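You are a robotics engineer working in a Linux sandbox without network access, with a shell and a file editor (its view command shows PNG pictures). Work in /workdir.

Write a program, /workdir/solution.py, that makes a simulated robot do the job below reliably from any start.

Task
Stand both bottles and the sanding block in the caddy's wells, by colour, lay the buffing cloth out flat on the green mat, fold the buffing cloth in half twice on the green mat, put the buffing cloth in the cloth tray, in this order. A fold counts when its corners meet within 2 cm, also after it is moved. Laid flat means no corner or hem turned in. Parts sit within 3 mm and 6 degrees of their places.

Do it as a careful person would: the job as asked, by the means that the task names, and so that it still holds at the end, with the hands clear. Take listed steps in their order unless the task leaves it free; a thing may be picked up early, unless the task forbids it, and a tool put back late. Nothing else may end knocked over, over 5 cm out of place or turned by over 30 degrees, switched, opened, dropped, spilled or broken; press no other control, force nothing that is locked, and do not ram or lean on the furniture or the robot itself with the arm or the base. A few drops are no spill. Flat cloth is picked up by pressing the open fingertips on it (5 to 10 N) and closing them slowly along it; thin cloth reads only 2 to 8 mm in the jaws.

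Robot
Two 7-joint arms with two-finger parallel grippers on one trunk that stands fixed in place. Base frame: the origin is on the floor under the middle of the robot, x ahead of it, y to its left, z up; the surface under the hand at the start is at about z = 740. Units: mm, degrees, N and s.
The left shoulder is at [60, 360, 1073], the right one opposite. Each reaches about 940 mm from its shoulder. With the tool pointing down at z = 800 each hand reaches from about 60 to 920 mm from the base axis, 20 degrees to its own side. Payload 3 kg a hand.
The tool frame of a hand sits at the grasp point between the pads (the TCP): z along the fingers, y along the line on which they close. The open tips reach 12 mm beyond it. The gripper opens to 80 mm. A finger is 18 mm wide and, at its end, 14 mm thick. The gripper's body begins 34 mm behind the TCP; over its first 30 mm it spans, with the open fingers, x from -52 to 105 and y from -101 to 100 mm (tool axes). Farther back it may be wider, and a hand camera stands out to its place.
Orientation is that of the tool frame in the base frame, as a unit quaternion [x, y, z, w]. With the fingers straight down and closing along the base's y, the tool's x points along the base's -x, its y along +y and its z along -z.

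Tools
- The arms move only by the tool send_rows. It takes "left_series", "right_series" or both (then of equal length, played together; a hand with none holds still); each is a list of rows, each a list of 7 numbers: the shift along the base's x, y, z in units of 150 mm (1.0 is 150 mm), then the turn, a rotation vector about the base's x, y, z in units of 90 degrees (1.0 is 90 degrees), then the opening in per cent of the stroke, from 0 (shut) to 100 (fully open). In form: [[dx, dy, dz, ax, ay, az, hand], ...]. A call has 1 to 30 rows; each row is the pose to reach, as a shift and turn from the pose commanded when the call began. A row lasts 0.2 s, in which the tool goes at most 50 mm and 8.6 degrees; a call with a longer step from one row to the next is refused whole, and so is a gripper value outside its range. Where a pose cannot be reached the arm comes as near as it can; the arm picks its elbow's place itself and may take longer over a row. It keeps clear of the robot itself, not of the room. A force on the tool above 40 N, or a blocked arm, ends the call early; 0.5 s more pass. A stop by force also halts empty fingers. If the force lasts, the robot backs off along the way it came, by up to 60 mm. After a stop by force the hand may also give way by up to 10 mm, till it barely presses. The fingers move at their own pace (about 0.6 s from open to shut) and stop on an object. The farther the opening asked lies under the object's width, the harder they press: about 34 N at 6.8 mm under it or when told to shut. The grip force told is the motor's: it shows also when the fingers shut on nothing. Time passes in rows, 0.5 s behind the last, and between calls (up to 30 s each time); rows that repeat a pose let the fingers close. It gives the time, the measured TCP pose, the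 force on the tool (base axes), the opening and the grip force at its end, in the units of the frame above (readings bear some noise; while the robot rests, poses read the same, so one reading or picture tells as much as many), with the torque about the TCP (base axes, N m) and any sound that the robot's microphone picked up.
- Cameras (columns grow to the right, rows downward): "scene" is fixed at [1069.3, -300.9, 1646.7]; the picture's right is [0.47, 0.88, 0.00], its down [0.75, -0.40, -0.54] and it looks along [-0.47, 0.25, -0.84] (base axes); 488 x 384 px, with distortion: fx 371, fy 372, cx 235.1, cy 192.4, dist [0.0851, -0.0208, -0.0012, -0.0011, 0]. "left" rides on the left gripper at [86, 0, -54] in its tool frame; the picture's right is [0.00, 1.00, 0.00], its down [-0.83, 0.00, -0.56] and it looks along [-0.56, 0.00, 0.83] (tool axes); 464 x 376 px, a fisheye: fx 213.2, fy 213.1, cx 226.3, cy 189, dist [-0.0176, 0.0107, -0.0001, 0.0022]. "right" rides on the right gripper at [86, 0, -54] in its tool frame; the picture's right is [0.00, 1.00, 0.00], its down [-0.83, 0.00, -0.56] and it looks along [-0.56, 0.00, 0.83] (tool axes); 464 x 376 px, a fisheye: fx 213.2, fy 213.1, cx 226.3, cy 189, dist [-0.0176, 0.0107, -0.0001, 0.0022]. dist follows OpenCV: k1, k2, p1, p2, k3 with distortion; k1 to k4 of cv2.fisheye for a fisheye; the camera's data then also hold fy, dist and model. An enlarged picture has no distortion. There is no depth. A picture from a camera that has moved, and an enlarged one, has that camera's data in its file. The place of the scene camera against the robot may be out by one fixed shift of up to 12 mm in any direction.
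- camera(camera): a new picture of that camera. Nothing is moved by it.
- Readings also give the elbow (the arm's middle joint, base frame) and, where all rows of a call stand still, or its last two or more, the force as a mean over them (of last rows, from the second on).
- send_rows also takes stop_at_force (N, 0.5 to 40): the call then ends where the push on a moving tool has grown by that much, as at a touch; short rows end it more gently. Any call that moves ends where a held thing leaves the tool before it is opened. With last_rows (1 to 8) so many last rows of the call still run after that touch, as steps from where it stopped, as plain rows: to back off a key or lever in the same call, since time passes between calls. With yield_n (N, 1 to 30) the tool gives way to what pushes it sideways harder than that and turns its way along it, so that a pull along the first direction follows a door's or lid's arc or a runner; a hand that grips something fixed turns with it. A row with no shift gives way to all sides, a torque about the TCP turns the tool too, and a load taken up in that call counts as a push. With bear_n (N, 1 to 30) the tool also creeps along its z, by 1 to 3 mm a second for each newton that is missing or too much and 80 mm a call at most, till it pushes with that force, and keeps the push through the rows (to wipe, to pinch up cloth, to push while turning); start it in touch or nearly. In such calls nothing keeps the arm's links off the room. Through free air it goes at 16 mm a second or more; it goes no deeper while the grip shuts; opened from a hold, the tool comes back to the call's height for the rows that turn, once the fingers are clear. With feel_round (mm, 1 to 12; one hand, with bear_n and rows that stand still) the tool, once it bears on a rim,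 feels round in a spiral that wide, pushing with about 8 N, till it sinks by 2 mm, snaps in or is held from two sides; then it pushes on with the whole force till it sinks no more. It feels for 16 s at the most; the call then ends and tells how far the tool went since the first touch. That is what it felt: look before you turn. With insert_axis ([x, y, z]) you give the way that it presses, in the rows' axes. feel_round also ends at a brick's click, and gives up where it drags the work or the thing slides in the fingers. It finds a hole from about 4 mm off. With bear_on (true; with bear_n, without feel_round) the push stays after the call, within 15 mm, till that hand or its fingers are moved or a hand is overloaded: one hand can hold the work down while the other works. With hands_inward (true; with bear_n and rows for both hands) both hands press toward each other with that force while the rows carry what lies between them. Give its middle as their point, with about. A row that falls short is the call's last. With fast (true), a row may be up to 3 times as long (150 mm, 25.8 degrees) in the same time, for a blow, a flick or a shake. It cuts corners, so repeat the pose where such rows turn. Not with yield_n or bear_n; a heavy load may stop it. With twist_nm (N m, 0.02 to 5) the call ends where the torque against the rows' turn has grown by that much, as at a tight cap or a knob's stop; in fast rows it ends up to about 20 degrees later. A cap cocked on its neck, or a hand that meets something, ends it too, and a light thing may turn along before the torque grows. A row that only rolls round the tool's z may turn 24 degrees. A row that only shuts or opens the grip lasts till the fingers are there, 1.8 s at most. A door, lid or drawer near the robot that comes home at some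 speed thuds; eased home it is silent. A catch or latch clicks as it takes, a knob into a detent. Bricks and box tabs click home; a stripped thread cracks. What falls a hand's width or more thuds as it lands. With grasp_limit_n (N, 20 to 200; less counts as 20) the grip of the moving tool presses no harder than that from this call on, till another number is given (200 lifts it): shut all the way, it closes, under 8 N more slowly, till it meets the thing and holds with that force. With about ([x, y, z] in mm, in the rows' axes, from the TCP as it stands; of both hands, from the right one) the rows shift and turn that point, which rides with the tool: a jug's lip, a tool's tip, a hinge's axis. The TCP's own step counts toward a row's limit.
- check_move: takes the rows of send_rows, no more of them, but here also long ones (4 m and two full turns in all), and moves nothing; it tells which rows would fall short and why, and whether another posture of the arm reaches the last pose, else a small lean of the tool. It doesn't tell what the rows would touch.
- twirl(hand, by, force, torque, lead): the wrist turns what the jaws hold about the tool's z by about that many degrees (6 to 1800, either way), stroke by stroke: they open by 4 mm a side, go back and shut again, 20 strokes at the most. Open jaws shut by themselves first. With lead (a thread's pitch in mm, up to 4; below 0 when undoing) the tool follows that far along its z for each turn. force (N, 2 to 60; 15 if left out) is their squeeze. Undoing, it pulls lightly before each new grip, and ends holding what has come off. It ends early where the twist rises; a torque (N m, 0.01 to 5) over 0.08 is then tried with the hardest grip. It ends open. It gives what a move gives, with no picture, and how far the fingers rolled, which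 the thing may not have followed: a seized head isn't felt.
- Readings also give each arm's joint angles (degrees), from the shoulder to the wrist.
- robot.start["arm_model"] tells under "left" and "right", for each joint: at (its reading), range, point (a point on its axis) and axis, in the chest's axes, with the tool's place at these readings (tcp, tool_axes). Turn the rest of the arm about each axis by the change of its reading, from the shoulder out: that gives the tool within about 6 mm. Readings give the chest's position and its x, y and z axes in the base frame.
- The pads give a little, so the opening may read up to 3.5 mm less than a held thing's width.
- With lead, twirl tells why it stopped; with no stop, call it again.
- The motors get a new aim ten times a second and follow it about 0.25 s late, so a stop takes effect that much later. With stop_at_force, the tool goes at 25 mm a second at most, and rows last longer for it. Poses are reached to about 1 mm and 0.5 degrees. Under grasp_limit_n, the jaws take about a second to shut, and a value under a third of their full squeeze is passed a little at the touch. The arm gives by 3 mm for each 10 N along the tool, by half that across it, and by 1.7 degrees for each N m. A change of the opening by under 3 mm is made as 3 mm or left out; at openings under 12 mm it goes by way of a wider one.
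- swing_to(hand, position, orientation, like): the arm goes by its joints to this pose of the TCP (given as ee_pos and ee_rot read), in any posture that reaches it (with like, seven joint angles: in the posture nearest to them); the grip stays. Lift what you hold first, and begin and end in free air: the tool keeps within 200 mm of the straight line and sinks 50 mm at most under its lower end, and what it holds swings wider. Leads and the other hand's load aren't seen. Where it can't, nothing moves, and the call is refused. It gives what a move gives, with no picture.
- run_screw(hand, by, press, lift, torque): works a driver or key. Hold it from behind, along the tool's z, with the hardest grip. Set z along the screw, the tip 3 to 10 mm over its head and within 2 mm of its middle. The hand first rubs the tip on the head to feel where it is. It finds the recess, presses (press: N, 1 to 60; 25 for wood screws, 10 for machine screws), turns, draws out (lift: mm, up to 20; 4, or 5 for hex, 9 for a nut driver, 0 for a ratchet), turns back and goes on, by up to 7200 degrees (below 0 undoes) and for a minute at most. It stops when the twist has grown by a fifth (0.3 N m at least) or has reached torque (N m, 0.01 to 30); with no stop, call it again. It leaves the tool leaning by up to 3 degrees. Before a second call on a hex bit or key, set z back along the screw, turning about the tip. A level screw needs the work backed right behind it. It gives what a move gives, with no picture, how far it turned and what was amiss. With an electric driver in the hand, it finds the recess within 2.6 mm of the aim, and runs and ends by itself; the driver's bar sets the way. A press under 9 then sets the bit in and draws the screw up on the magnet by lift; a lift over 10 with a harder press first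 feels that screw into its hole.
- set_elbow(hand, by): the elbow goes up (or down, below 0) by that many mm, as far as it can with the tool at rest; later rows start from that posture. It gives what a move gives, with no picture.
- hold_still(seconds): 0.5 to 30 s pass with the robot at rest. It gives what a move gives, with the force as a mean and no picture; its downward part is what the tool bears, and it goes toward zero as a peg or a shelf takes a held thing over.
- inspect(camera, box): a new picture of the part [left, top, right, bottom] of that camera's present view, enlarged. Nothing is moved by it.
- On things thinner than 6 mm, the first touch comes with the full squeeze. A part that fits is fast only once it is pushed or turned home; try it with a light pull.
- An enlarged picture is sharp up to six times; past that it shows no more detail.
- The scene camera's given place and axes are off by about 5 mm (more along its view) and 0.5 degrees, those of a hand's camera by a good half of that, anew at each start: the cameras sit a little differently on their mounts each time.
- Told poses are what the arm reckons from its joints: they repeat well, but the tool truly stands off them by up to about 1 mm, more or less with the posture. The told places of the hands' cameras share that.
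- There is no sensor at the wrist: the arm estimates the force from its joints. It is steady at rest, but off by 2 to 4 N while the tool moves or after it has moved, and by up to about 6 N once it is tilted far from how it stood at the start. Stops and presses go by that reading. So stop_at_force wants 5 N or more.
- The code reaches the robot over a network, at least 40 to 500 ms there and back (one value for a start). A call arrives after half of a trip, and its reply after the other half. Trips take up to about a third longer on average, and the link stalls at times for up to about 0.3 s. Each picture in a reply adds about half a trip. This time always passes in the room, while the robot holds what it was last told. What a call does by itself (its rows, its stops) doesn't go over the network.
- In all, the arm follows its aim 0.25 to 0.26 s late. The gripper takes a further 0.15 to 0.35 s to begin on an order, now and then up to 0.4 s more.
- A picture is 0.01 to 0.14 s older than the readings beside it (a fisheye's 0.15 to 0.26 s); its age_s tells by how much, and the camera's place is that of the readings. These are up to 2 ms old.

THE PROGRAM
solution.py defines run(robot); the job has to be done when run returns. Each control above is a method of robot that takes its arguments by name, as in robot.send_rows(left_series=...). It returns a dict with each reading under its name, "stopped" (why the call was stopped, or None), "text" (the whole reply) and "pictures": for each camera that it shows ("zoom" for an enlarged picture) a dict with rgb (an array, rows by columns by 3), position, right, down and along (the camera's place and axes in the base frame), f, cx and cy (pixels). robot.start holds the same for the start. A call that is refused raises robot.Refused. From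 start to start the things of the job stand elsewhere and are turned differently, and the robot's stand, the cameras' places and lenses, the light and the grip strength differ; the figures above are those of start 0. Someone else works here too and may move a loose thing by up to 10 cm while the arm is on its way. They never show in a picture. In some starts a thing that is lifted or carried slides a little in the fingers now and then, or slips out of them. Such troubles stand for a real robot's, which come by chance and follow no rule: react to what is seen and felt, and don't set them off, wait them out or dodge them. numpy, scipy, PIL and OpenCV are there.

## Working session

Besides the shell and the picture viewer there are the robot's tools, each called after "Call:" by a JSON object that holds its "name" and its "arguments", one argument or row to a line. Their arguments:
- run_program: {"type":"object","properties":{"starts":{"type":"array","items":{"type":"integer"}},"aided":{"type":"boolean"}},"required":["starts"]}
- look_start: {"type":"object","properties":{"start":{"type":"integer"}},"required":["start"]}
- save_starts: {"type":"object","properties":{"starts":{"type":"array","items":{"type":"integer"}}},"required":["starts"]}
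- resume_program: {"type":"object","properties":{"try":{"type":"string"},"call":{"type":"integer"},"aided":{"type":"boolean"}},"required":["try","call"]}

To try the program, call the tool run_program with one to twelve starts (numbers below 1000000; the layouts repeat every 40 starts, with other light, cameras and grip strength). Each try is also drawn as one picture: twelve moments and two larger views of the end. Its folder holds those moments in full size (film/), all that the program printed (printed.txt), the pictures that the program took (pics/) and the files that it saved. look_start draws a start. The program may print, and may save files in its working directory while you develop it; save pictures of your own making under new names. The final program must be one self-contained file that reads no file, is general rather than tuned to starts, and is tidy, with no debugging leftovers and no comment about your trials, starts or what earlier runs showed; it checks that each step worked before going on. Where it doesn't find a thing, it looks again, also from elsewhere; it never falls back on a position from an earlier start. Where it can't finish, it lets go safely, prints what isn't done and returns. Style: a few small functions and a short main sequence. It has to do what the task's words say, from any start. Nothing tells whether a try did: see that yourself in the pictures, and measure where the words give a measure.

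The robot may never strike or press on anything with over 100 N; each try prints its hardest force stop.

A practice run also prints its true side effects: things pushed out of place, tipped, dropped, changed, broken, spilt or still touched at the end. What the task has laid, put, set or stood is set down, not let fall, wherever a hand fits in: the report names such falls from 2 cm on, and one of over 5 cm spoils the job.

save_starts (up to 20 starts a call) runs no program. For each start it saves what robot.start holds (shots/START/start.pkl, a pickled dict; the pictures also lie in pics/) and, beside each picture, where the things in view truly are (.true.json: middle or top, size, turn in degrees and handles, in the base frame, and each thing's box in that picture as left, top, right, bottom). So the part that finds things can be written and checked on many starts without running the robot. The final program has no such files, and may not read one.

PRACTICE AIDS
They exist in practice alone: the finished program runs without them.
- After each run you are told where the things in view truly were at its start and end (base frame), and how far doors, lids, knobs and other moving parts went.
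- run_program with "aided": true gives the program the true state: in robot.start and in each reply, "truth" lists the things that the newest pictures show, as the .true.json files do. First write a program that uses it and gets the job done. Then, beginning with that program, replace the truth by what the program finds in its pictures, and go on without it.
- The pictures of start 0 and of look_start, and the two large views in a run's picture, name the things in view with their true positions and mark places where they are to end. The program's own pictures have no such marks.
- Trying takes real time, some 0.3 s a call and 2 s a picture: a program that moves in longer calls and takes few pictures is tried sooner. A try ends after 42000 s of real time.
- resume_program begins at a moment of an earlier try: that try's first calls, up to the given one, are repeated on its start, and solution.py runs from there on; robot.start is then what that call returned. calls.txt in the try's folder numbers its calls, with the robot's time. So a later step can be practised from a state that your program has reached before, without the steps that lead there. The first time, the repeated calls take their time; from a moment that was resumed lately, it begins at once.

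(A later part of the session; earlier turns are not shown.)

```bash
cd /workdir; cat src/e_hold.py src/g_fold.py; cat dev/tr.py
```

```text
# ---------------------------------------------------------------- holding the cloth

FINGER = 13.0           # thickness of a fingertip
SHY = 4.0               # a scoop's outer fingertip lands this far off the edge


def holds(rig, hands):
    return all(rig.opening(h) > 0.8 for h in hands)


def tipped(q, lean):
    """The pose with the whole hand turned about a level axis."""
    turned_to = Rot.from_rotvec([lean[1], -lean[0], 0], degrees=True) * tool_rot(q)
    axis = turned_to.apply([0, 0, 1])
    q = changed(q, lean=unit(axis[:2]) * np.degrees(np.arccos(np.clip(-axis[2], -1, 1))))
    return changed(q, yaw=q[3] - (tool_rot(q).inv() * turned_to).as_rotvec(degrees=True)[2])


def resting(q, floor):
    """The pose at the height at which the lowest edge of the fingertips is on a floor."""
    return changed(q, z=floor + np.abs(tool_rot(q).as_matrix()[2]) @ [9, q[6] / 2 + FINGER, TIP])


def pair_poses(middle, z, angle, width, lean=(0, 0), gap=0.0):
    """Both hands on a line that runs at this angle from the right one to the left one, cameras outward.
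    Hands that are close lean apart."""
    apart = np.clip((220 - width) / 5, 0, 22)
    return {h: tipped(pose(middle + SIDE[h] * width / 2 * way(angle), z, angle - 90 - 90 * SIDE[h],
                           -SIDE[h] * apart * way(angle), gap), lean) for h in HANDS}


def strain(poses, obstacles, exact=False):
    """The awkwardness of one hand's pose or of both, with what it costs to have one hand behind the other."""
    taken = {h: q if exact else leaned_out(h, q) for h, q in poses.items()}
    cost = sum(awkwardness(h, q, obstacles) + 0.3 * norm(q[4:6] - poses[h][4:6]) + q[2] - poses[h][2]
               for h, q in taken.items())
    if len(poses) > 1:
        left, right = poses['left'], poses['right']
        limit = 98 - 0.085 * (left[0] + right[0] - 1200) - 0.03 * (left[2] - MAT)
        cost += 0.16 * max(0, abs(wrap(heading(left - right) - 90)) + 28 - limit) ** 2
    return cost


def carry(rig, stations, **how):
    """Takes the holding hands through stations of poses. Tells whether they got there with the cloth."""
    stopped = rig.move({h: [s[h] for s in stations] for h in stations[0]}, **{'step': 30, **how})
    return not stopped and holds(rig, stations[0])


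def swing(middle, angle, goal, goal_angle, z, width):
    return [pair_poses(middle + (goal - middle) * t, z, angle + (goal_angle - angle) * t, width)
            for t in np.linspace(0, 1, 2 + int(abs(goal_angle - angle) / 8))]


def touch_down(rig, spots, depth):
    """Sets the open fingertips gently on the mat, or on cloth that is at most this deep."""
    for h in spots:
        make_way(rig, h)
    if (rig.move({h: [changed(rig.aim[h], z=max(rig.aim[h][2], 950)), changed(q, z=950)] for h, q in spots.items()})
            or rig.move({h: [resting(q, MAT + 70), resting(q, MAT + depth + 14), resting(q, MAT + depth + 4)]
                         for h, q in spots.items()}, step=30, exact=True)):
        return False
    for h, q in spots.items():
        rig.move({h: [resting(q, MAT - 1.5)]}, step=1.4, exact=True, stop_at_force=12)
    for h, q in spots.items():
        rig.grip([h], [q[6]] * 2, bear_n=7)
    log('  pressed', [(round(float(rig.pos(h)[2] - resting(q, MAT)[2]), 1), rig.read[h + '_ft_force'][2], round(float(rig.rot(h).inv().apply(rig.read[h + '_moment'])[0]), 2)) for h, q in spots.items()])
    return True


def shut(rig, hands):
    """Closes the fingers slowly, and eases their press on the mat as they meet. Tells whether they hold the cloth."""
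    for _ in range(3):
        gap = min(rig.opening(h) for h in hands)
        if gap < 22 or not rig.grip(hands, np.linspace(gap - 6, 12, int(gap / 7))):
            break
    rig.read = rig.robot.send_rows(**{h + '_series': [[0, 0, up / 150, 0, 0, 0, 0] for up in (1, 2, 2, 2.5, 3, 3)]
                                      for h in hands}, grasp_limit_n=30)
    if rig.read['stopped']:
        rig.grip(hands, [0])
    for h in hands:
        rig.aim[h] = rig.measured(h, 0)
    log('  shut', [rig.opening(h) for h in hands], 'call', rig.robot.calls)
    return holds(rig, hands)


def pinch(rig, spots, depth):
    """Presses the open fingertips on the cloth and closes them along it, which raises a ridge in its top layer."""
    return touch_down(rig, spots, depth) and shut(rig, spots)


def scooping(q, inward, depth, gap):
    """From the pose in which the fingers end shut: the one at this opening that has the inner fingertip
    on cloth of this depth and the outer one on the mat."""
    slope = depth / (FINGER + max(gap, 20))
    q = tipped(changed(q, xy=q[:2] - gap / 2 * inward, gap=gap), np.degrees(slope) * inward)
    return changed(q, z=MAT + depth - slope * gap / 2 + np.abs(tool_rot(q).as_matrix()[2]) @ [9, 0, TIP])


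def scoop(rig, spots, inward, depth, gap):
    """Takes all layers at an edge: the inner fingertip pins them while the outer one gathers them along the mat."""
    paths = {h: [scooping(q, inward, depth, g) for g in np.linspace(gap, 12, int(gap / 5))] for h, q in spots.items()}
    if not touch_down(rig, {h: path[0] for h, path in paths.items()}, 3):
        return False
    rig.read = rig.robot.send_rows(**{h + '_series': [row(path[0][:3], tool_rot(path[0]), q) for q in path[1:]]
                                      for h, path in paths.items()})
    return shut(rig, spots)


def let_go(rig, hands, gap=30):
    """Opens the fingers and draws them back."""
    gap = max(gap, *(rig.aim[h][6] for h in hands))
    rig.grip(hands, [gap, gap])
    ways = {}
    for h in hands:
        q = rig.measured(h, gap)
        q[:3] -= 40 * finger_way(q)
        ways[h] = [q, changed(q, z=q[2] + 60)]
    rig.move(ways, step=25)


def put_down(rig, mat):
    """Lowers whatever still hangs in a hand onto the mat and lets go."""
    for hand in sorted(HANDS, key=lambda h: (holds(rig, [h]), h == nearer_hand(mat.centre))):
        if rig.aim[hand][6] < 1:
            q = rig.measured(hand, 0)
            if holds(rig, [hand]) and q[2] > MAT + 60 and rig.aim[OTHER[hand]][6] > 1:
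                park(rig, [OTHER[hand]])
                q = changed(q, xy=mat.at(*np.clip(mat.local(q[:2]), -80, 40)), lean=(0, 0))
                rig.move({hand: [q, changed(q, z=MAT + 60)]}, step=30)
            let_go(rig, [hand])


# ---------------------------------------------------------------- folding and stowing the cloth

LAYER = 2.0                         # thickness of the cloth as it lies
END_GAP, END_WIDTH = 36.0, 92.0     # scoop at the end of the once folded cloth
STACK_GAP = 54.0                    # scoop at the four corners of the twice folded cloth


def seen_near(rig, hand, mat, xy):
    """The points of cloth round a place on the mat, from that place, as the camera of a holding hand shows them."""
    plan = Plan(picture(rig, hand), xy, 70, MAT + 3, 0.7)
    mask = ndimage.binary_opening(cloth_mask(plan, mat), iterations=2)
    dbg_near(rig, plan, mask)
    return plan.points[mask.ravel(), :2] - xy


def corner_near(rig, hand, mat, xy, back, out):
    """The corner of the lying cloth near a place, whose two edges face these ways."""
    points = seen_near(rig, hand, mat, xy)
    if len(points) < 500:
        return xy
    points = points[np.linalg.norm(points - points[np.argmax(points @ (out + back))], axis=1) < 30]
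    return xy + np.percentile(points @ back, 98) * back + np.percentile(points @ out, 99) * out


def layer_missed(rig, hand, mat, xy):
    """Whether cloth still lies at a place from which all layers should have been lifted."""
    return (np.linalg.norm(seen_near(rig, hand, mat, xy), axis=1) < 16).sum() > 500


def zigzag(start, angle, steps):
    return [pair_poses(start + run * way(angle - 90), MAT + z, angle, WIDTH) for run, z in steps]


def reaching_pair(middle, z, angle):
    """Both hands one behind the other, tilted as far as the farther one needs it and lifted clear of the bench."""
    for tilt in range(0, 31, 2):
        poses = pair_poses(middle, z, angle, END_WIDTH, tilt * np.sign(way(angle)[0]) * way(angle))
        if all(stretch(h, q) < ARM_SPAN for h, q in poses.items()):
            break
    lift = max(0, 9 - min(map(body_height, poses.values())))
    return {h: changed(q, z=z + lift) for h, q in poses.items()}


def end_over_end(obstacles, right, left):
    """The cost, the hand at the corners, the poses to scoop and those to carry for the easier way to fold
    the once folded cloth, whose open side faces the robot and runs between these corners."""
    options = []
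    for hand, (a, b), tilt in itertools.product(HANDS, ((left, right), (right, left)), (0, 7)):
        inward, across = unit(b - a), -left_of(unit(left - right))
        angle, start = 90 + wrap(heading(-SIDE[hand] * across) - 90), a + (24 + END_WIDTH / 2) * across
        spots = pair_poses(start + (END_GAP - SHY) * inward, MAT + 17, angle, END_WIDTH, tilt * across)
        path = [reaching_pair(start + run * inward, MAT + z, angle)
                for run, z in ((50, 50), (95, 90), (HALF, 108), (200, 95), (norm(b - a) - 26, 48))]
        cost = (strain({h: scooping(q, inward, 2 * LAYER, END_GAP) for h, q in spots.items()}, obstacles, True)
                + strain(path[-1], obstacles, True) + tilt)
        options.append((cost, hand, spots, path, a, b))
    return min(options, key=first)


def place_for_folds(mat, obstacles):
    """Where the open side of the once folded cloth is best laid: its middle and its angle."""
    def cost(start, angle):
        side = HALF * way(angle)
        return (sum(end_over_end(obstacles, start + (shift - 1) * side, start + (shift + 1) * side)[0] for shift in (-0.12, 0, 0.12))
                + 9 * max(0, 26 + overhang(mat, start + HALF / 2 * way(angle - 90), angle, (CLOTH, HALF))))

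    return min(((mat.at(-164 + 2.6 * abs(turn), v), mat.angle + 90 + turn)
                for turn in (0, 6, -6, 12, -12) for v in (0, 15, -15, 30, -30)), key=lambda place: cost(*place))


def fold_once(rig, mat, sheet, start, angle):
    """Lifts the flat cloth by its near hem, lays half of it away from the robot and the other half back on top,
    onto the lower corners as they are seen."""
    (_, spots), middle = min(((hem_grasp(mat, rig.obstacles, m, unit(sheet.centre - m), WIDTH), m) for m in sheet.middles
                              if m[0] < sheet.centre[0] - 60), key=lambda o: o[0][0])
    inward = unit(sheet.centre - middle)
    facing = heading(inward) + 90
    lift = zigzag(middle, facing, [(60, 150)]) + swing(middle + 90 * inward, facing, start - 55 * way(angle - 90), angle, MAT + 315, WIDTH)
    if not (spots and scoop(rig, spots, inward, HEM_DEPTH, HEM_GAP) and carry(rig, lift, hold=5)
            and carry(rig, zigzag(start, angle, ((-55, 282), (232, 135), (180, 112), (120, 80))), step=22, hold=1)):
        return False
    for steps in ([(55, 66)], [(36, 36), (LANDING, 22)]):
        left, right = (corner_near(rig, h, mat, start + SIDE[h] * HALF * way(angle), way(angle + 90), SIDE[h] * way(angle))
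                       for h in HANDS)
        log('  corners', left.round(), right.round(), ((left + right) / 2 - start).round())
        start, angle = (left + right) / 2, heading(left - right)
        if not carry(rig, zigzag(start, angle, steps), step=15, hold=1):
            return False
    return True
LANDING = 16


def fold_again(rig, mat, strip):
    """Lays one end of the once folded cloth onto the other. Returns where the four corners meet, or None."""
    right, left = strip.corners[[0, 3]]
    cost, hand, spots, path, a, b = end_over_end(rig.obstacles, right, left)
    log('fold again', hand, round(cost), [round(p[hand][2] - MAT) for p in path])
    inward, across = unit(b - a), -left_of(unit(left - right))
    if not (scoop(rig, spots, inward, 2 * LAYER, END_GAP) and carry(rig, path[:2], step=20, hold=1, exact=True)):
        return None
    if layer_missed(rig, hand, mat, a + 42 * inward + 22 * across):
        carry(rig, [path[0], {h: changed(q, xy=q[:2] - 14 * inward, z=MAT + 24) for h, q in spots.items()}], step=20, exact=True)
        return None
    if not carry(rig, path[2:], step=20, exact=True):
        return None
    let_go(rig, [OTHER[hand]], 24)
    park(rig, [OTHER[hand]])
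    last = tipped(changed(spots[hand], xy=b - 17 * inward + 24 * across, z=MAT + 28), -15 * inward)
    return b if carry(rig, [{hand: last}], step=15, hold=1, exact=True) else None


def tray_stations(hand, tray, side, obstacles):
    """The cost and the poses of the easiest way to lay the hanging cloth along a diagonal of the tray.
    side: the hand's yaw against the way in which it draws."""
    options = []
    for turn in (45, 135, 225, 315):
        lead = way(tray.angle + turn)
        q = pose(tray.centre, 0, yaw_for(hand, tray.centre, tray.angle + turn + side), gap=0)
        path = [changed(q, xy=q[:2] + run * lead, z=MAT + z) for run, z in ((-150, 245), (-114, 240), (-114, 195), (74, 28))]
        path[-1] = tipped(path[-1], -15 * lead)
        options.append((sum(strain({hand: p}, obstacles) for p in path), [{hand: p} for p in path]))
    return min(options, key=first)


def stow(rig, mat, tray, square, corner):
    """Takes the folded cloth by its four corners and lays it in the tray. Returns the tray as last seen, or None."""
    hand = 'left' if mat.local(tray.centre)[1] > 0 else 'right'
    tip = min(square.corners, key=lambda c: norm(c - corner))
    inward = unit(square.centre - tip)
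    tip = tip + ((square.outline - tip) @ inward).min() * inward
    xy = tip + (STACK_GAP - SHY) * inward
    spot = min((pose(xy, MAT + 17, yaw_for(hand, xy, heading(inward) + turn), gap=0) for turn in (90, -90)),
               key=lambda q: awkwardness(hand, scooping(q, inward, 4 * LAYER, STACK_GAP), rig.obstacles)
               + tray_stations(hand, tray, q[3] - heading(-inward), rig.obstacles)[0])
    lift = [{hand: changed(spot, xy=tip + run * inward, z=MAT + z)} for run, z in ((30, 26), (95, 90), (125, 165), (135, 240))]
    if not (scoop(rig, {hand: spot}, inward, STACK_DEPTH, STACK_GAP) and carry(rig, lift[1:2], step=20, hold=1)):
        return None
    if layer_missed(rig, hand, mat, tip + 45 * inward):
        carry(rig, lift[:1], step=20)
        return None
    if not carry(rig, lift[2:]):
        return None
    for _ in range(3):
        _, stations = tray_stations(hand, tray, spot[3] - heading(-inward), rig.obstacles)
        if not carry(rig, stations[:1], hold=2):
            return None
        seen = find_sheet([picture(rig, hand)], 'blue', TRAY_SIZE, TRAY_RIM - 6)
        log('  tray', tray.centre.round(), seen and seen.centre.round(), corners(rig).astype(int).tolist())
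        if not seen or norm(seen.centre - tray.centre) + abs(wrap(seen.angle - tray.angle, 90)) < 14:
            break
        tray = seen
    return tray if carry(rig, stations[1:2], hold=3) and carry(rig, stations[2:], step=20) else None
STACK_DEPTH = 7

def lever(rig,hand,inward):
    F=np.array(rig.read[hand+'_ft_force']); M=1000*np.array(rig.read[hand+'_moment'])-np.cross([0,0,-TIP],F)
    return -M[:2]@left_of(inward)/max(F[2],3)
def slope_of(rig,hand,inward,gap):
    y=rig.rot(hand).apply([0,1,0]); return y[2]*np.sign(y[:2]@inward)*(gap+FINGER)
def level(rig,hand,inward,gap):
    out=[]
    for k in range(6):
        rig.grip([hand],[gap]*3,bear_n=14)
        l=lever(rig,hand,inward); out.append((round(slope_of(rig,hand,inward,gap),1),round(l)))
        if abs(l)<0.25*gap: break
        t=0.7*np.clip(l/(gap/2+6),-1,1)
        rig.read=rig.robot.send_rows(**{hand+'_series':[[0,0,0,*(t*-left_of(inward)/90).tolist(),0,gap/0.8]]})
    log('RESULT level',hand,np.array(out).tolist()); return slope_of(rig,hand,inward,gap)
def scoop(rig, spots, inward, depth, gap, force=9):
    if not touch_down(rig, {h: scooping(q,inward,depth,gap) for h, q in spots.items()}, 3): return False
    S={}
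    for h,q in spots.items():
        d=level(rig,h,inward,gap); P=[scooping(q,inward,d,g) for g in np.linspace(gap,12,int(gap/4))]
        S[h+'_series']=[row(P[0][:3]-[0,0,0.3*(14-force)],tool_rot(P[0]),changed(a,gap=b[6])) for a,b in zip(P,P[1:]+P[-1:])]
    rig.read=rig.robot.send_rows(**S); log('RESULT end',[(round(lever(rig,h,inward)),rig.read[h+'_ft_force'][2]) for h in spots])
    for h in spots: snap(rig,h,'s',40)
    return shut(rig, spots)
def ends(rig,mat):
    st=rig.st=state(rig,mat,'top'); r,l=st.corners[[0,3]]; s=unit(l-r); return r,l,s,-left_of(s)
def side(rig,hand,xy,half=55):
    _n[0]+=1; cv2.imwrite(f'd{_n[0]:02d}_s.png',picture(rig,hand,put(box_body(2*half,2*half,0,25),[*xy,MAT,0]))['rgb'][::-1,::-1,::-1]); log('RESULT side',rig.robot.calls,corners(rig).astype(int).tolist())
def offs(rig,r,s,t):
    C=corners(rig); return [(round((c[:2]-r)@s),round((c[:2]-r)@t),round(c[2]-743)) for c in C]
def peek(rig,hand,r,s,t,what):
    rig.robot.camera(camera=hand); log('RESULT',what,offs(rig,r,s,t))
def pat(rig,lead):
    C=corners(rig); o=C[C[:,2].argmin()] if not hasattr(rig,'ci') else C[rig.ci]; rig.ci=getattr(rig,'ci',C[:,2].argmin())
    return [(round((c-o)[:2]@-lead),round((c-o)[:2]@left_of(lead)),round(c[2]-o[2])) for c in C],spread_of(rig)
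def spine_stow(rig,mat,gap=44,depth=5.0,z=800):
    sq=state(rig,mat,'s'); C=corners(rig)[:,:2].mean(0)
    T=rig.robot.T['cloth tray_top']; tray=Rect(T['top'],T['yaw'],(210,210)); hand='left' if mat.local(tray.centre)[1]>0 else 'right'
    m=max(sq.middles,key=lambda m:SIDE[hand]*m[1]); lead=unit(m-sq.centre); m=sq.outline[np.linalg.norm(sq.outline-m,axis=1).argmin()]
    log('RESULT before',pat(rig,lead))
    xy=m-(gap-SHY)*lead; q=pose(xy,MAT+17,yaw_for(hand,xy,heading(lead)+90,180),gap=0)
    scoop(rig,{hand:q},-lead,depth,gap); snap(rig,hand,'s',90); log('RESULT held',pat(rig,lead))
    go=SIDE[hand]*tray.axes[1]; yaw=q[3]+wrap(heading(go)-heading(lead))
    P=[changed(q,xy=xy+20*lead,z=z),changed(q,xy=tray.centre-110*go,z=z,yaw=yaw),changed(q,xy=tray.centre-20*go,z=z,yaw=yaw),changed(q,xy=tray.centre+55*go,z=TRAY_FLOOR+20,yaw=yaw)]
    for p in P:
        carry(rig,[{hand:p}],step=15,hold=1); snap(rig,hand,'s',130); log('RESULT',pat(rig,way(p[3]-q[3]+heading(lead))))
    let_go(rig,[hand],30); side(rig,hand,tray.centre,110); dbg(rig,'s',see_cloth(rig,mat,tray.centre,150)); log('RESULT after',pat(rig,go))
def unpinch(rig,hands,gap,force=5):
    for h in hands:
        q=rig.aim[h]; rig.move({h:[resting(q,MAT)]},step=1.4,exact=True,stop_at_force=8)
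        rig.grip([h],[0]*2,bear_n=force); log('RESULT down',round(rig.pos(h)[2]-resting(q,MAT)[2],1),rig.read[h+'_ft_force'])
    rig.grip(hands,np.linspace(12,gap,int(gap/6))); log('RESULT opened',[rig.read[h+'_ft_force'] for h in hands])
    for h in hands: rig.aim[h][6]=gap
def scoop2(rig, spots, inward, depth, gap, ease=1.2):
    if not touch_down(rig, {h: scooping(q,inward,depth,gap) for h, q in spots.items()}, 3): return False
    S={}; log('RESULT start',[(round(lever(rig,h,inward)),rig.read[h+'_ft_force'][2]) for h in spots])
    for h,q in spots.items():
        P=[scooping(q,inward,depth,g) for g in np.linspace(gap,12,int(gap/4))]
        S[h+'_series']=[row(P[0][:3]-[0,0,ease],tool_rot(P[0]),changed(a,gap=b[6])) for a,b in zip(P,P[1:]+P[-1:])]
    rig.read=rig.robot.send_rows(**S); log('RESULT end',[(round(lever(rig,h,inward)),rig.read[h+'_ft_force'][2]) for h in spots])
    for h in spots: snap(rig,h,'s',50)
    return shut(rig, spots)
def fold1h(rig,mat,gap=50,off=64,short=45,to_left=False,depth=1.8,iron=(10,)):
    r,l,s,t=ends(rig,mat); a,b=(r,l) if to_left else (l,r); inward=unit(b-a); hand='left' if (a+b)[1]>0 else 'right'
    log('RESULT strip',offs(rig,b,inward,t))
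    e=a+off*t; o=rig.st.outline; o=o[np.abs((o-e)@t)<12]; e=e+((o-e)@inward).min()*inward; b=b+(((o-b)@inward).max())*inward; q=pose(e+(gap-6)*inward,MAT+17,yaw_for(hand,e,heading(t)),gap=0)
    if not scoop(rig,{hand:q},inward,depth,gap,8): return
    L=(b-e)@inward; P=[{hand:changed(q,xy=e+run*inward,z=MAT+z)} for run,z in ((55,50),(100,90),(HALF,104),(195,90),(L-short,30))]
    carry(rig,P[:2],step=15,hold=1); snap(rig,hand,'s',90); log('RESULT up',offs(rig,b,inward,t))
    carry(rig,P[2:],step=15,hold=1); snap(rig,hand,'s',90); log('RESULT down',offs(rig,b,inward,t))
    let_go(rig,[hand]); side(rig,hand,b-60*inward+60*t,80); state(rig,mat,'s'); make_way(rig,hand)
    for z in iron:
        p=b+70*t; q=pose(p-120*inward,MAT+TIP+z,yaw_for(hand,p,heading(s),180),gap=76)
        rig.move({hand:[changed(q,z=900),changed(q,z=800)]}); rig.move({hand:[changed(q,z=q[2]+8),changed(q,xy=p-95*inward),changed(q,xy=p+10*inward)]},step=10); rig.rise(hand,860); side(rig,hand,p-50*inward,80)
        log('RESULT ironed',offs(rig,b,inward,t),spread_of(rig))
    state(rig,mat,'s')
def catch(rig,mat,trials):
    r,l,s,t=ends(rig,mat)
    for (hand,e,inward),(fn,gap,depth,arg) in zip((('left',l+64*t,-s),('right',r+64*t,s),('right',r+110*s,t),('left',l-100*s,t)),trials):
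        o=state(rig,mat,'top').outline; o=o[np.abs((o-e)@left_of(inward))<10]; e=e+((o-e)@inward).min()*inward
        q=pose(e+(gap-SHY)*inward,MAT+17,yaw_for(hand,e,heading(inward)+90,180),gap=0)
        fn(rig,{hand:q},inward,depth,gap,arg)
        rig.move({hand:[changed(q,z=MAT+55)]},step=15,exact=True,hold=2); snap(rig,hand,'s',80); log('RESULT ==',fn.__name__,gap,depth,arg,rig.opening(hand))
        rig.move({hand:[changed(q,xy=e+25*inward,z=MAT+22)]},step=15,exact=True); let_go(rig,[hand]); side(rig,hand,e+25*inward,60)
```

```bash
cd /workdir; cat src/f_spread.py src/d_clothsee.py
```

```text
# ---------------------------------------------------------------- spreading the cloth

TIP_GAP = 56.0          # opening for a pinch at a point of the outline
HEM_GAP, HEM_DEPTH = 36.0, 1.3      # scoop at a hem
END = 16                # from a corner to the middle of a scoop, along the hem
SPARE = 42              # the same for a whole hem: a grip would leave the corners curled
WIDTH = CLOTH - 2 * SPARE


class Hem:
    """A straight stretch of the outline that begins at a corner, with the two points at which it would be lifted.
    The side runs anticlockwise if sense is 1."""

    def __init__(self, side, sense, length, whole, cost):
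        self.holds = a, b = side[[SPARE, length - SPARE] if whole else [END, length - (END if length > 110 else 8)]]
        self.tip, self.whole, self.cost, self.spots = side[0], whole, cost, None
        self.middle, self.width, self.inward = (a + b) / 2, norm(b - a), sense * left_of(unit(b - a))
        self.angle = 90 + wrap(heading(b - a) - 90, 180)
        self.facing = np.sign(-self.inward @ left_of(way(self.angle)))


def likely_hems(view, quad):
    """The sides of a cloth that is nearly open; else the straight edges that cast little shadow, unlike folds."""
    if quad.matches(CLOTH - 6, CLOTH - 6, 32):
        for i in range(4):
            a, b = quad.corners[i - 1], quad.corners[i]
            length = int(norm(b - a))
            side = view.outline[np.linalg.norm(np.linspace(a, b, length)[:, None] - view.outline, axis=2).argmin(1)]
            yield Hem(side, 1, length, True, 60 + 2 * (CLOTH - length + norm(side[0] - a) + norm(side[-1] - b)))
    for corner, k in itertools.product(view.corners, (0, 1)):
        side = corner.sides[k]
        far = min(view.corners, key=lambda c: norm(c.tip - side[:int(CLOTH)][-1]))
        span = norm(far.tip - corner.tip)
        bulge = np.abs((side[:int(span) + 1] - corner.tip) @ left_of(unit(far.tip - corner.tip))).max()
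        whole = CLOTH - 24 < span < CLOTH + 12 and bulge < 16
        length = int(span) if whole else min(corner.lengths[k], int(CLOTH))
        light = corner.lights[k][8:max(length - 15, 25)].mean()
        if length >= 100 and light > 0.885 and (corner.doubt < 60 or length > 200):
            cost = 0.6 * (CLOTH - length) + 1500 * max(0, 0.95 - light) + corner.doubt + (far.doubt if whole else 80)
            yield Hem(side, 1 - 2 * k, length, whole, cost)


def step_cost(mat, points):
    """What it costs to have fingertips slide where they could catch the mat's edge."""
    return np.interp(mat.inset(points), (-60, -42, 12, 28), (0, 40, 40, 0)).sum()


def hem_grasp(mat, obstacles, middle, inward, width):
    """The cost and the poses, if there are any, of a scoop with both hands at a hem; they tilt along it where that helps."""
    angle, best = 90 + wrap(heading(inward), 180), (200, None)
    for tilt in (0, 7, -7, 16, -16, 26, -26):
        if best[0] > 25 + abs(tilt):
            spots = pair_poses(middle + (HEM_GAP - SHY) * inward, MAT + 15, angle, width, tilt * way(angle))
            cost = max(strain({h: scooping(q, inward, HEM_DEPTH, gap) for h, q in spots.items()}, obstacles, True)
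                       for gap in (HEM_GAP, 0))
            best = (cost + abs(tilt), spots) if cost < min(130, best[0] - abs(tilt)) else best
    return best[0] + step_cost(mat, [middle + s * width / 2 * way(angle) for s in (1, -1)]), best[1]


def hem_options(mat, view, obstacles):
    for hem in likely_hems(view, Quad(view.outline)):
        cost, hem.spots = hem_grasp(mat, obstacles, hem.middle, hem.inward, hem.width)
        if hem.spots:
            yield cost + hem.cost, hem


def trail_stations(centre, lead, angle, drag, width):
    """Lays a cloth that hangs by its hem, from the lower edge on. Dragging that edge unrolls what is tucked under it."""
    return [pair_poses(centre + run * lead, MAT + z, angle, width) for run, z in
            ((-150 - drag, 320), (-150 - drag, 285), (-125 - drag, 255), (112, 22))]


def overhang(mat, centre, angle, size):
    """How far a rectangle of cloth would stick out over the mat's edge; below zero it lies within."""
    return -mat.inset(put(box_body(*size, 0, 0), [*centre, 0, angle])[:, :2]).min()


def easiest_lay(lays, width, obstacles):
    return min(((cost + sum(strain(s, obstacles) for s in trail_stations(*lay, width)[::3]), lay) for cost, lay in lays), key=first)


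def next_hem_cost(mat, obstacles, centre, out):
    """How hard it would be to take the hem on one side of a cloth that lies open round a point."""
    aside = np.abs(mat.local(put(box_body(CLOTH, CLOTH, 0, 0), [*centre, 0, heading(out)])[:, :2])[:, 1]).max()
    return (1.5 * hem_grasp(mat, obstacles, centre + (HALF + 10) * out, -out, WIDTH)[0] + max(0, aside - 200)
            + 0.1 * norm(centre - mat.centre))


def square_lays(mat, hem):
    """Ways to lay the cloth out on the mat by a whole hem, the same side up."""
    for angle, u, v, drag in itertools.product(mat.angle + np.arange(30, 151, 15), (0, -15, -30), (-35, 0, 35), (10, 35, 70)):
        if 40 < angle < 140:
            cost = np.interp(overhang(mat, mat.at(u, v), angle, (CLOTH, CLOTH)), (-40, -10, 10, 100), (0, 25, 130, 300))
            yield cost + 0.5 * (70 - drag), (mat.at(u, v), hem.facing * left_of(way(angle)), angle, drag)


def turning_lays(mat, obstacles):
    """Ways to lay the cloth by a whole hem so that the opposite hem can be taken next."""
    for angle, u, v in itertools.product(mat.angle + np.array([75, 90, 105]), (0, -15, -110, -140), (-50, -25, 0, 25, 50)):
        yield next_hem_cost(mat, obstacles, mat.at(u, v), way(angle + 90)), (mat.at(u, v), way(angle - 90), angle, 70)


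def slanting_lays(mat, obstacles, hem):
    """Ways to lay the cloth by part of a hem so that the held corner's other hem, which hangs straight, can be taken next."""
    for angle, u, v in itertools.product((38, 52, 128, 142), (0, -50, -100, -140), (-40, 0, 40)):
        out = way(angle) * np.sign((hem.holds[0] - hem.middle) @ way(hem.angle))
        cost = next_hem_cost(mat, obstacles, mat.at(u, v), out)
        for side in (1, -1):
            yield cost + 40 * (side != hem.facing), (mat.at(u, v) + (HALF - norm(hem.tip - hem.middle)) * out, side * left_of(way(angle)), angle, 25)


def trail_by_hem(rig, hem, centre, lead, angle, drag):
    """Scoops up a hem at two points, lifts the cloth clear and lays it down again."""
    lift = [pair_poses(hem.middle + 60 * hem.inward, MAT + 150, hem.angle, hem.width),
            *swing(hem.middle + 90 * hem.inward, hem.angle, centre - (150 + drag) * lead, angle, MAT + 320, hem.width)]
    return (scoop(rig, hem.spots, hem.inward, HEM_DEPTH, HEM_GAP) and carry(rig, lift, step=35, hold=5)
            and carry(rig, trail_stations(centre, lead, angle, drag, hem.width)[1:]))


def lane_cost(mat, obstacles, centre, angle):
    """How hard it would be to take the hems that may show once the cloth is drawn out along a line."""
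    cost = 2 * max(0, np.abs(mat.local([centre + s * 200 * way(angle) for s in (1, -1)])[:, 1]).max() - 185)
    cost += 4 * max(0, 125 - np.linalg.norm(obstacles - [*(centre + 180 * way(angle)), MAT + 90], axis=1).min())
    for side, (run, slant, length, chance) in itertools.product((1, -1), ((-190, 45, 130, 0.4), (190, 165, CLOTH, 0.2))):
        along = way(angle + side * slant)
        middle = centre + run * way(angle) + length / 2 * along
        cost += chance * hem_grasp(mat, obstacles, middle, side * np.sign(run) * left_of(along), min(length - 2 * END, WIDTH))[0]
    return cost + 0.1 * norm(centre - mat.centre)


def tip_options(mat, view, obstacles, lane, variant):
    """Ways to lift the cloth by one point of its outline and to draw it along a lane, so that its farthest corner
    trails behind. The variants differ in how it is pinched and how it is turned as it hangs."""
    lead = way(lane[1])
    start = lane[0] - 210 * lead
    for c, hand, flip in itertools.product(view.corners, HANDS, (0, 180)):
        turn = flip + 90 * (variant % 2)
        xy = c.tip + (np.clip(20 / np.tan(np.radians(c.sharpness / 2)), 20, 35) if variant % 2 else 22) * c.inward
        yaw = yaw_for(hand, xy, heading(c.inward) + turn)
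        cost, spot = min(((awkwardness(hand, q, obstacles) + norm(q[4:6]), q) for q in
                          (resting(pose(xy, 0, yaw, tilt * way(yaw), TIP_GAP), MAT) for tilt in (0, 20, -20))), key=first)
        top = pose(start, MAT + 440, yaw_for(hand, lane[0], heading(-lead) + turn + 55 * (variant // 2 % 3)), gap=0)
        path = [changed(spot, xy=xy + 60 * c.inward, z=MAT + 260, gap=0), top, changed(top, z=top[2] - 45),
                changed(top, xy=start + 50 * lead, z=top[2] - 85), changed(top, xy=start + 390 * lead, z=MAT + 35)]
        cost += sum(strain({hand: q}, obstacles) + max(0, -SIDE[hand] * q[1] - 100) for q in path[1::3]) + step_cost(mat, [xy])
        yield cost - norm(c.tip - view.centre) + max(0, c.sharpness - 90) - 300 * np.mean(c.light), (hand, spot, path)


def trail_by_tip(rig, hand, spot, path):
    stations = [{hand: q} for q in path]
    return pinch(rig, {hand: spot}, 10) and carry(rig, stations[:2], step=45, hold=5) and carry(rig, stations[2:])


def lies_flat(mat, view):
    return Quad(view.outline).matches(CLOTH, CLOTH, 14) and np.mean(mat.inset(view.plan.points[view.mask.ravel(), :2]) > 0) > 0.965


def spread_cloth(rig, mat, tray, obstacles):
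    """Lifts and lays the cloth till it lies flat on the mat. Returns its sides."""
    lanes = sorted(((mat.at(u, v), mat.angle + turn) for u in (0, -60, -120, -170) for v in (-50, 0, 50)
                    for turn in range(-90, 91, 30)), key=lambda lane: lane_cost(mat, obstacles, *lane))
    missed, by_tip, by_hem, by_whole = [], 0, 0, 0

    def penalty(xy):
        return 170 * sum(norm(xy[:2] - m[:2]) < 35 for m in missed)

    for attempt in range(ROUNDS):
        view = find_cloth(rig, mat, tray)
        dbg(rig, 'top', view)
        if lies_flat(mat, view):
            return Quad(view.outline)
        cost, hem = min(((c + penalty(h.middle), h) for c, h in hem_options(mat, view, obstacles)), key=first, default=(np.inf, None))
        by_hem += 1
        if cost > 330 + 5 * attempt or by_hem > (8 if view.area > 0.8 * CLOTH ** 2 else 3):
            lane = lanes[by_tip % 3]
            hand, spot, path = min(tip_options(mat, view, obstacles, lane, by_tip), key=lambda o: o[0] + penalty(o[1][1]))[1]
            log('  -> tip', '.', mat.local(lane[0]).round(), round(lane[1] - mat.angle))
            done, place, by_tip, by_hem, by_whole = trail_by_tip(rig, hand, spot, path), spot, by_tip + 1, 0, 0
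        else:
            by_whole = (by_whole + 1) % 4 if hem.whole else 0
            lays = turning_lays(mat, obstacles) if by_whole else slanting_lays(mat, obstacles, hem)
            if by_whole % 2:
                lays = itertools.chain(square_lays(mat, hem), ((c + (600 if hem.facing > 0 else 80), lay) for c, lay in lays))
            c2, lay = easiest_lay(lays, hem.width, obstacles)
            log('  ->', ('slant', 'SQUARE', 'turn', 'SQUARE')[by_whole], f'{cost:.0f}w{hem.width:.0f}', hem.middle.round(), round(hem.angle), round(c2), mat.local(lay[0]).round(), round(heading(lay[1])), round(lay[2]), lay[3])
            done, place = trail_by_hem(rig, hem, *lay), hem.middle
        if done:
            let_go(rig, [h for h in HANDS if rig.aim[h][6] < 1])
        missed = [] if done else missed + [place]
        put_down(rig, mat)
    raise Failed('the cloth does not lie flat')


ROUNDS = 14


# ---------------------------------------------------------------- seeing the cloth

def cloth_mask(plan, mat):
    """The largest orange patch of a map; on the mat, all that is not green belongs to it."""
    hue, sat, val = hsv(cv2.GaussianBlur(plan.rgb, (0, 0), 0.7))
    hue = np.where((val > 0.97) & (hue > 30), np.maximum(hue - 14, 30), hue)      # clipped red looks yellower
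    orange = np.where((hue > 8) & (hue < 40) & (val > 0.08) & plan.seen, sat - 0.015 * (hue - 30), 0)
    labels, count = ndimage.label(ndimage.binary_closing(ndimage.binary_opening(orange > 0.62, iterations=2), iterations=5))
    if not count:
        return labels > 0
    core = labels == 1 + np.argmax(np.bincount(labels.ravel())[1:])
    inset = mat.inset(plan.points[:, :2]).reshape(hue.shape)
    green = ndimage.binary_opening((hue > 90) & (hue < 190) & (sat > 0.25) & (inset > -12))
    on_mat = np.zeros(hue.shape, np.uint8)
    if green.any():
        cv2.fillConvexPoly(on_mat, cv2.convexHull(cv2.findNonZero(green.astype(np.uint8))), 1)
    on_mat = ndimage.binary_erosion(on_mat, iterations=2) | (inset > 10)
    pale = on_mat & ((hue < 70) | (hue > 340)) & (val > 0.12) & (sat > 0.12) & plan.seen
    return ndimage.binary_fill_holes(ndimage.binary_dilation(core, iterations=40, mask=pale | (orange > 0.56)))


def outline_of(plan, mask):
    """The mask's border, anticlockwise, a point every millimetre."""
    found = cv2.findContours(mask.astype(np.uint8), cv2.RETR_EXTERNAL, cv2.CHAIN_APPROX_NONE)[0]
    points = ndimage.gaussian_filter1d(plan.place(max(found, key=len)), 1.5, axis=0, mode='wrap')
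    if cv2.contourArea(points.astype(np.float32), True) < 0:
        points = points[::-1]
    points = np.vstack([points, points[:1]])
    run = np.r_[0, np.cumsum(np.linalg.norm(np.diff(points, axis=0), axis=1))]
    return np.stack([np.interp(np.arange(0, run[-1]), run, c) for c in points.T], 1)


def fit_line(points):
    middle = points.mean(0)
    direction = np.linalg.svd(points - middle, full_matrices=False)[2][0]
    return middle, direction * np.sign(direction @ (points[-1] - points[0]))


def straight_run(points, slack=3.5):
    """How many of the points, from the first on, lie along one line."""
    count = 25
    while count + 5 < len(points):
        middle, direction = fit_line(points[6:count + 5])
        if np.abs((points[6:count + 5] - middle) @ left_of(direction)).max() > slack + count / 100:
            break
        count += 5
    return count


class Corner:
    """A convex point of the outline, with the two edges that leave it."""

    def __init__(self, view, index, sharpness):
        ring = np.roll(view.outline, -index, axis=0)
        self.tip, self.sharpness = ring[0], sharpness
        self.sides = (ring, np.roll(ring[::-1], 1, axis=0))
        self.lengths = [straight_run(side[:340]) for side in self.sides]
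        self.ways = [fit_line(side[6:min(n, 70)])[1] for side, n in zip(self.sides, self.lengths)]
        self.angle = (heading(self.ways[1]) - heading(self.ways[0])) % 360
        self.inward = unit(self.ways[0] + self.ways[1])
        self.lights = [np.roll(view.light, -index)[::sign] for sign in (1, -1)]
        self.light = [light[8:max(n - 15, 25)].mean() for light, n in zip(self.lights, self.lengths)]
        self.doubt = min(60, 2 * max(0, abs(self.angle - 90) - 6, sharpness - 105) + 600 * max(0, 0.92 - min(self.light)))


class ClothView:
    """The cloth as seen from above."""

    def __init__(self, plan, mat):
        self.plan, self.mask = plan, cloth_mask(plan, mat)
        self.area = self.mask.sum() * plan.grain ** 2
        if self.area < 3000:
            raise Failed('the cloth is not in view')
        self.centre = np.array([plan.x[self.mask].mean(), plan.y[self.mask].mean()])
        self.outline = outline_of(plan, self.mask)
        self.whole = ndimage.binary_erosion(plan.seen, iterations=8)[self.mask].all()
        ahead, behind = (np.roll(self.outline, n, axis=0) - self.outline for n in (-14, 14))
        chord = ahead - behind
        self.normal = chord[:, ::-1] * [1, -1] / np.linalg.norm(chord, axis=1, keepdims=True)
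        value = cv2.GaussianBlur(plan.rgb[..., 1].astype(np.float32), (0, 0), 1.5)
        near, far = (plan.sample(value, self.outline + d * self.normal) for d in (6, 22))
        self.light = np.clip(near / np.maximum(far, 1), 0, 1.02)
        angle = np.degrees(np.arctan2(behind[:, 1], behind[:, 0]) - np.arctan2(ahead[:, 1], ahead[:, 0])) % 360
        sharp = (angle == ndimage.minimum_filter1d(angle, 25, mode='wrap')) & (angle < 145)
        self.corners = [Corner(self, i, angle[i]) for i in np.flatnonzero(sharp)]


class Quad:
    """Four straight sides fitted to an outline; the corners run anticlockwise from the near right one."""

    def __init__(self, outline):
        box = Rect(*np.array(cv2.minAreaRect(outline.astype(np.float32)), object)[[0, 2, 1]])
        corners = np.array([box.at(*(box.size / 2 * s)) for s in ((-1, -1), (1, -1), (1, 1), (-1, 1))])
        normals, offsets = [], []
        for a, b in zip(corners, np.roll(corners, -1, axis=0)):
            along, across = (outline - (a + b) / 2) @ unit(b - a), (outline - a) @ left_of(unit(b - a))
            near = outline[(np.abs(along) < 0.36 * norm(b - a)) & (across < 35)]
            point, direction = fit_line(near if len(near) > 0.4 * norm(b - a) else np.array([a, b]))
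            normals.append(left_of(direction))
            offsets.append(left_of(direction) @ point)
        self.corners = np.array([np.linalg.lstsq([normals[i - 1], normals[i]], [offsets[i - 1], offsets[i]])[0]
                                 for i in range(4)])
        self.outline, self.centre = outline, self.corners.mean(0)
        self.middles = (self.corners + np.roll(self.corners, -1, axis=0)) / 2
        self.spans = sorted(np.linalg.norm(self.middles[:2] - self.middles[2:], axis=1))
        self.blunt = max(np.linalg.norm(outline - c, axis=1).min() for c in self.corners)
        self.ragged = max(abs(cv2.pointPolygonTest(self.corners.astype(np.float32), p, True)) for p in outline[::3])
        log('  quad', self.corners.round().astype(int).tolist(), np.round(self.spans), round(self.blunt, 1), round(self.ragged, 1))

    def matches(self, short, long, slack):
        return max(*np.abs(np.subtract(self.spans, (short, long))), self.blunt, self.ragged) < slack


def look_down(rig, hand, xy, half, turn=0, height=1.9):
    """An enlarged picture of the bench round a point, taken from above."""
    out = outward(hand, xy)
    for lean in range(-12, 40, 4):
        q = view_pose([*xy, MAT], max(height * half, 320), heading(out) - SIDE[hand] * turn, (lean + turn / 5) * out)
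        if stretch(hand, q) < ARM_SPAN:
            break
    make_way(rig, hand)
    rig.move({hand: [changed(rig.aim[hand], z=max(rig.aim[hand][2], 950)), q]}, hold=1)
    rig.settle(hand)
    return picture(rig, hand, put(box_body(2 * half, 2 * half, 0, 0), [*xy, MAT, q[3]]))


def measure_mat(rig, hand, mat):
    """Views the mat from three sides, which also tells how the camera sits on the hand."""
    cams = [look_down(rig, hand, mat.centre, 260, *view) for view in ((150, 1.7), (75, 1.3), (0, 1.9))]
    views = [(cam, colour_mask(cam['rgb'], 'green'), box_body(*MAT_SIZE, 0, MAT - BENCH)) for cam in cams]
    place, share, mount = fit(views, [*mat.centre, BENCH, mat.angle], (16, 8, 4, 2), with_mount=True)
    log('mat', hand, place.round(1).tolist(), round(share, 2), mount.round(2).tolist())
    if share < 0.5:
        return mat
    rig.mount[hand] += mount
    return Rect(place, place[3], MAT_SIZE)


def see_cloth(rig, mat, xy, half=235):
    return ClothView(Plan(look_down(rig, nearer_hand(xy), xy, half), xy, half + 40, MAT + 2), mat)


def find_cloth(rig, mat, tray):
    """A view of the whole cloth; it is looked for on the mat first, then round it."""
    for xy in (mat.at(-30, 0), tray.centre, mat.at(-230, 0), 2 * mat.centre - tray.centre, mat.at(150, 0)):
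        try:
            view = see_cloth(rig, mat, xy)
            return view if view.whole else see_cloth(rig, mat, view.centre, 270)
        except Failed:
            continue
    raise Failed('the cloth was not found')
```

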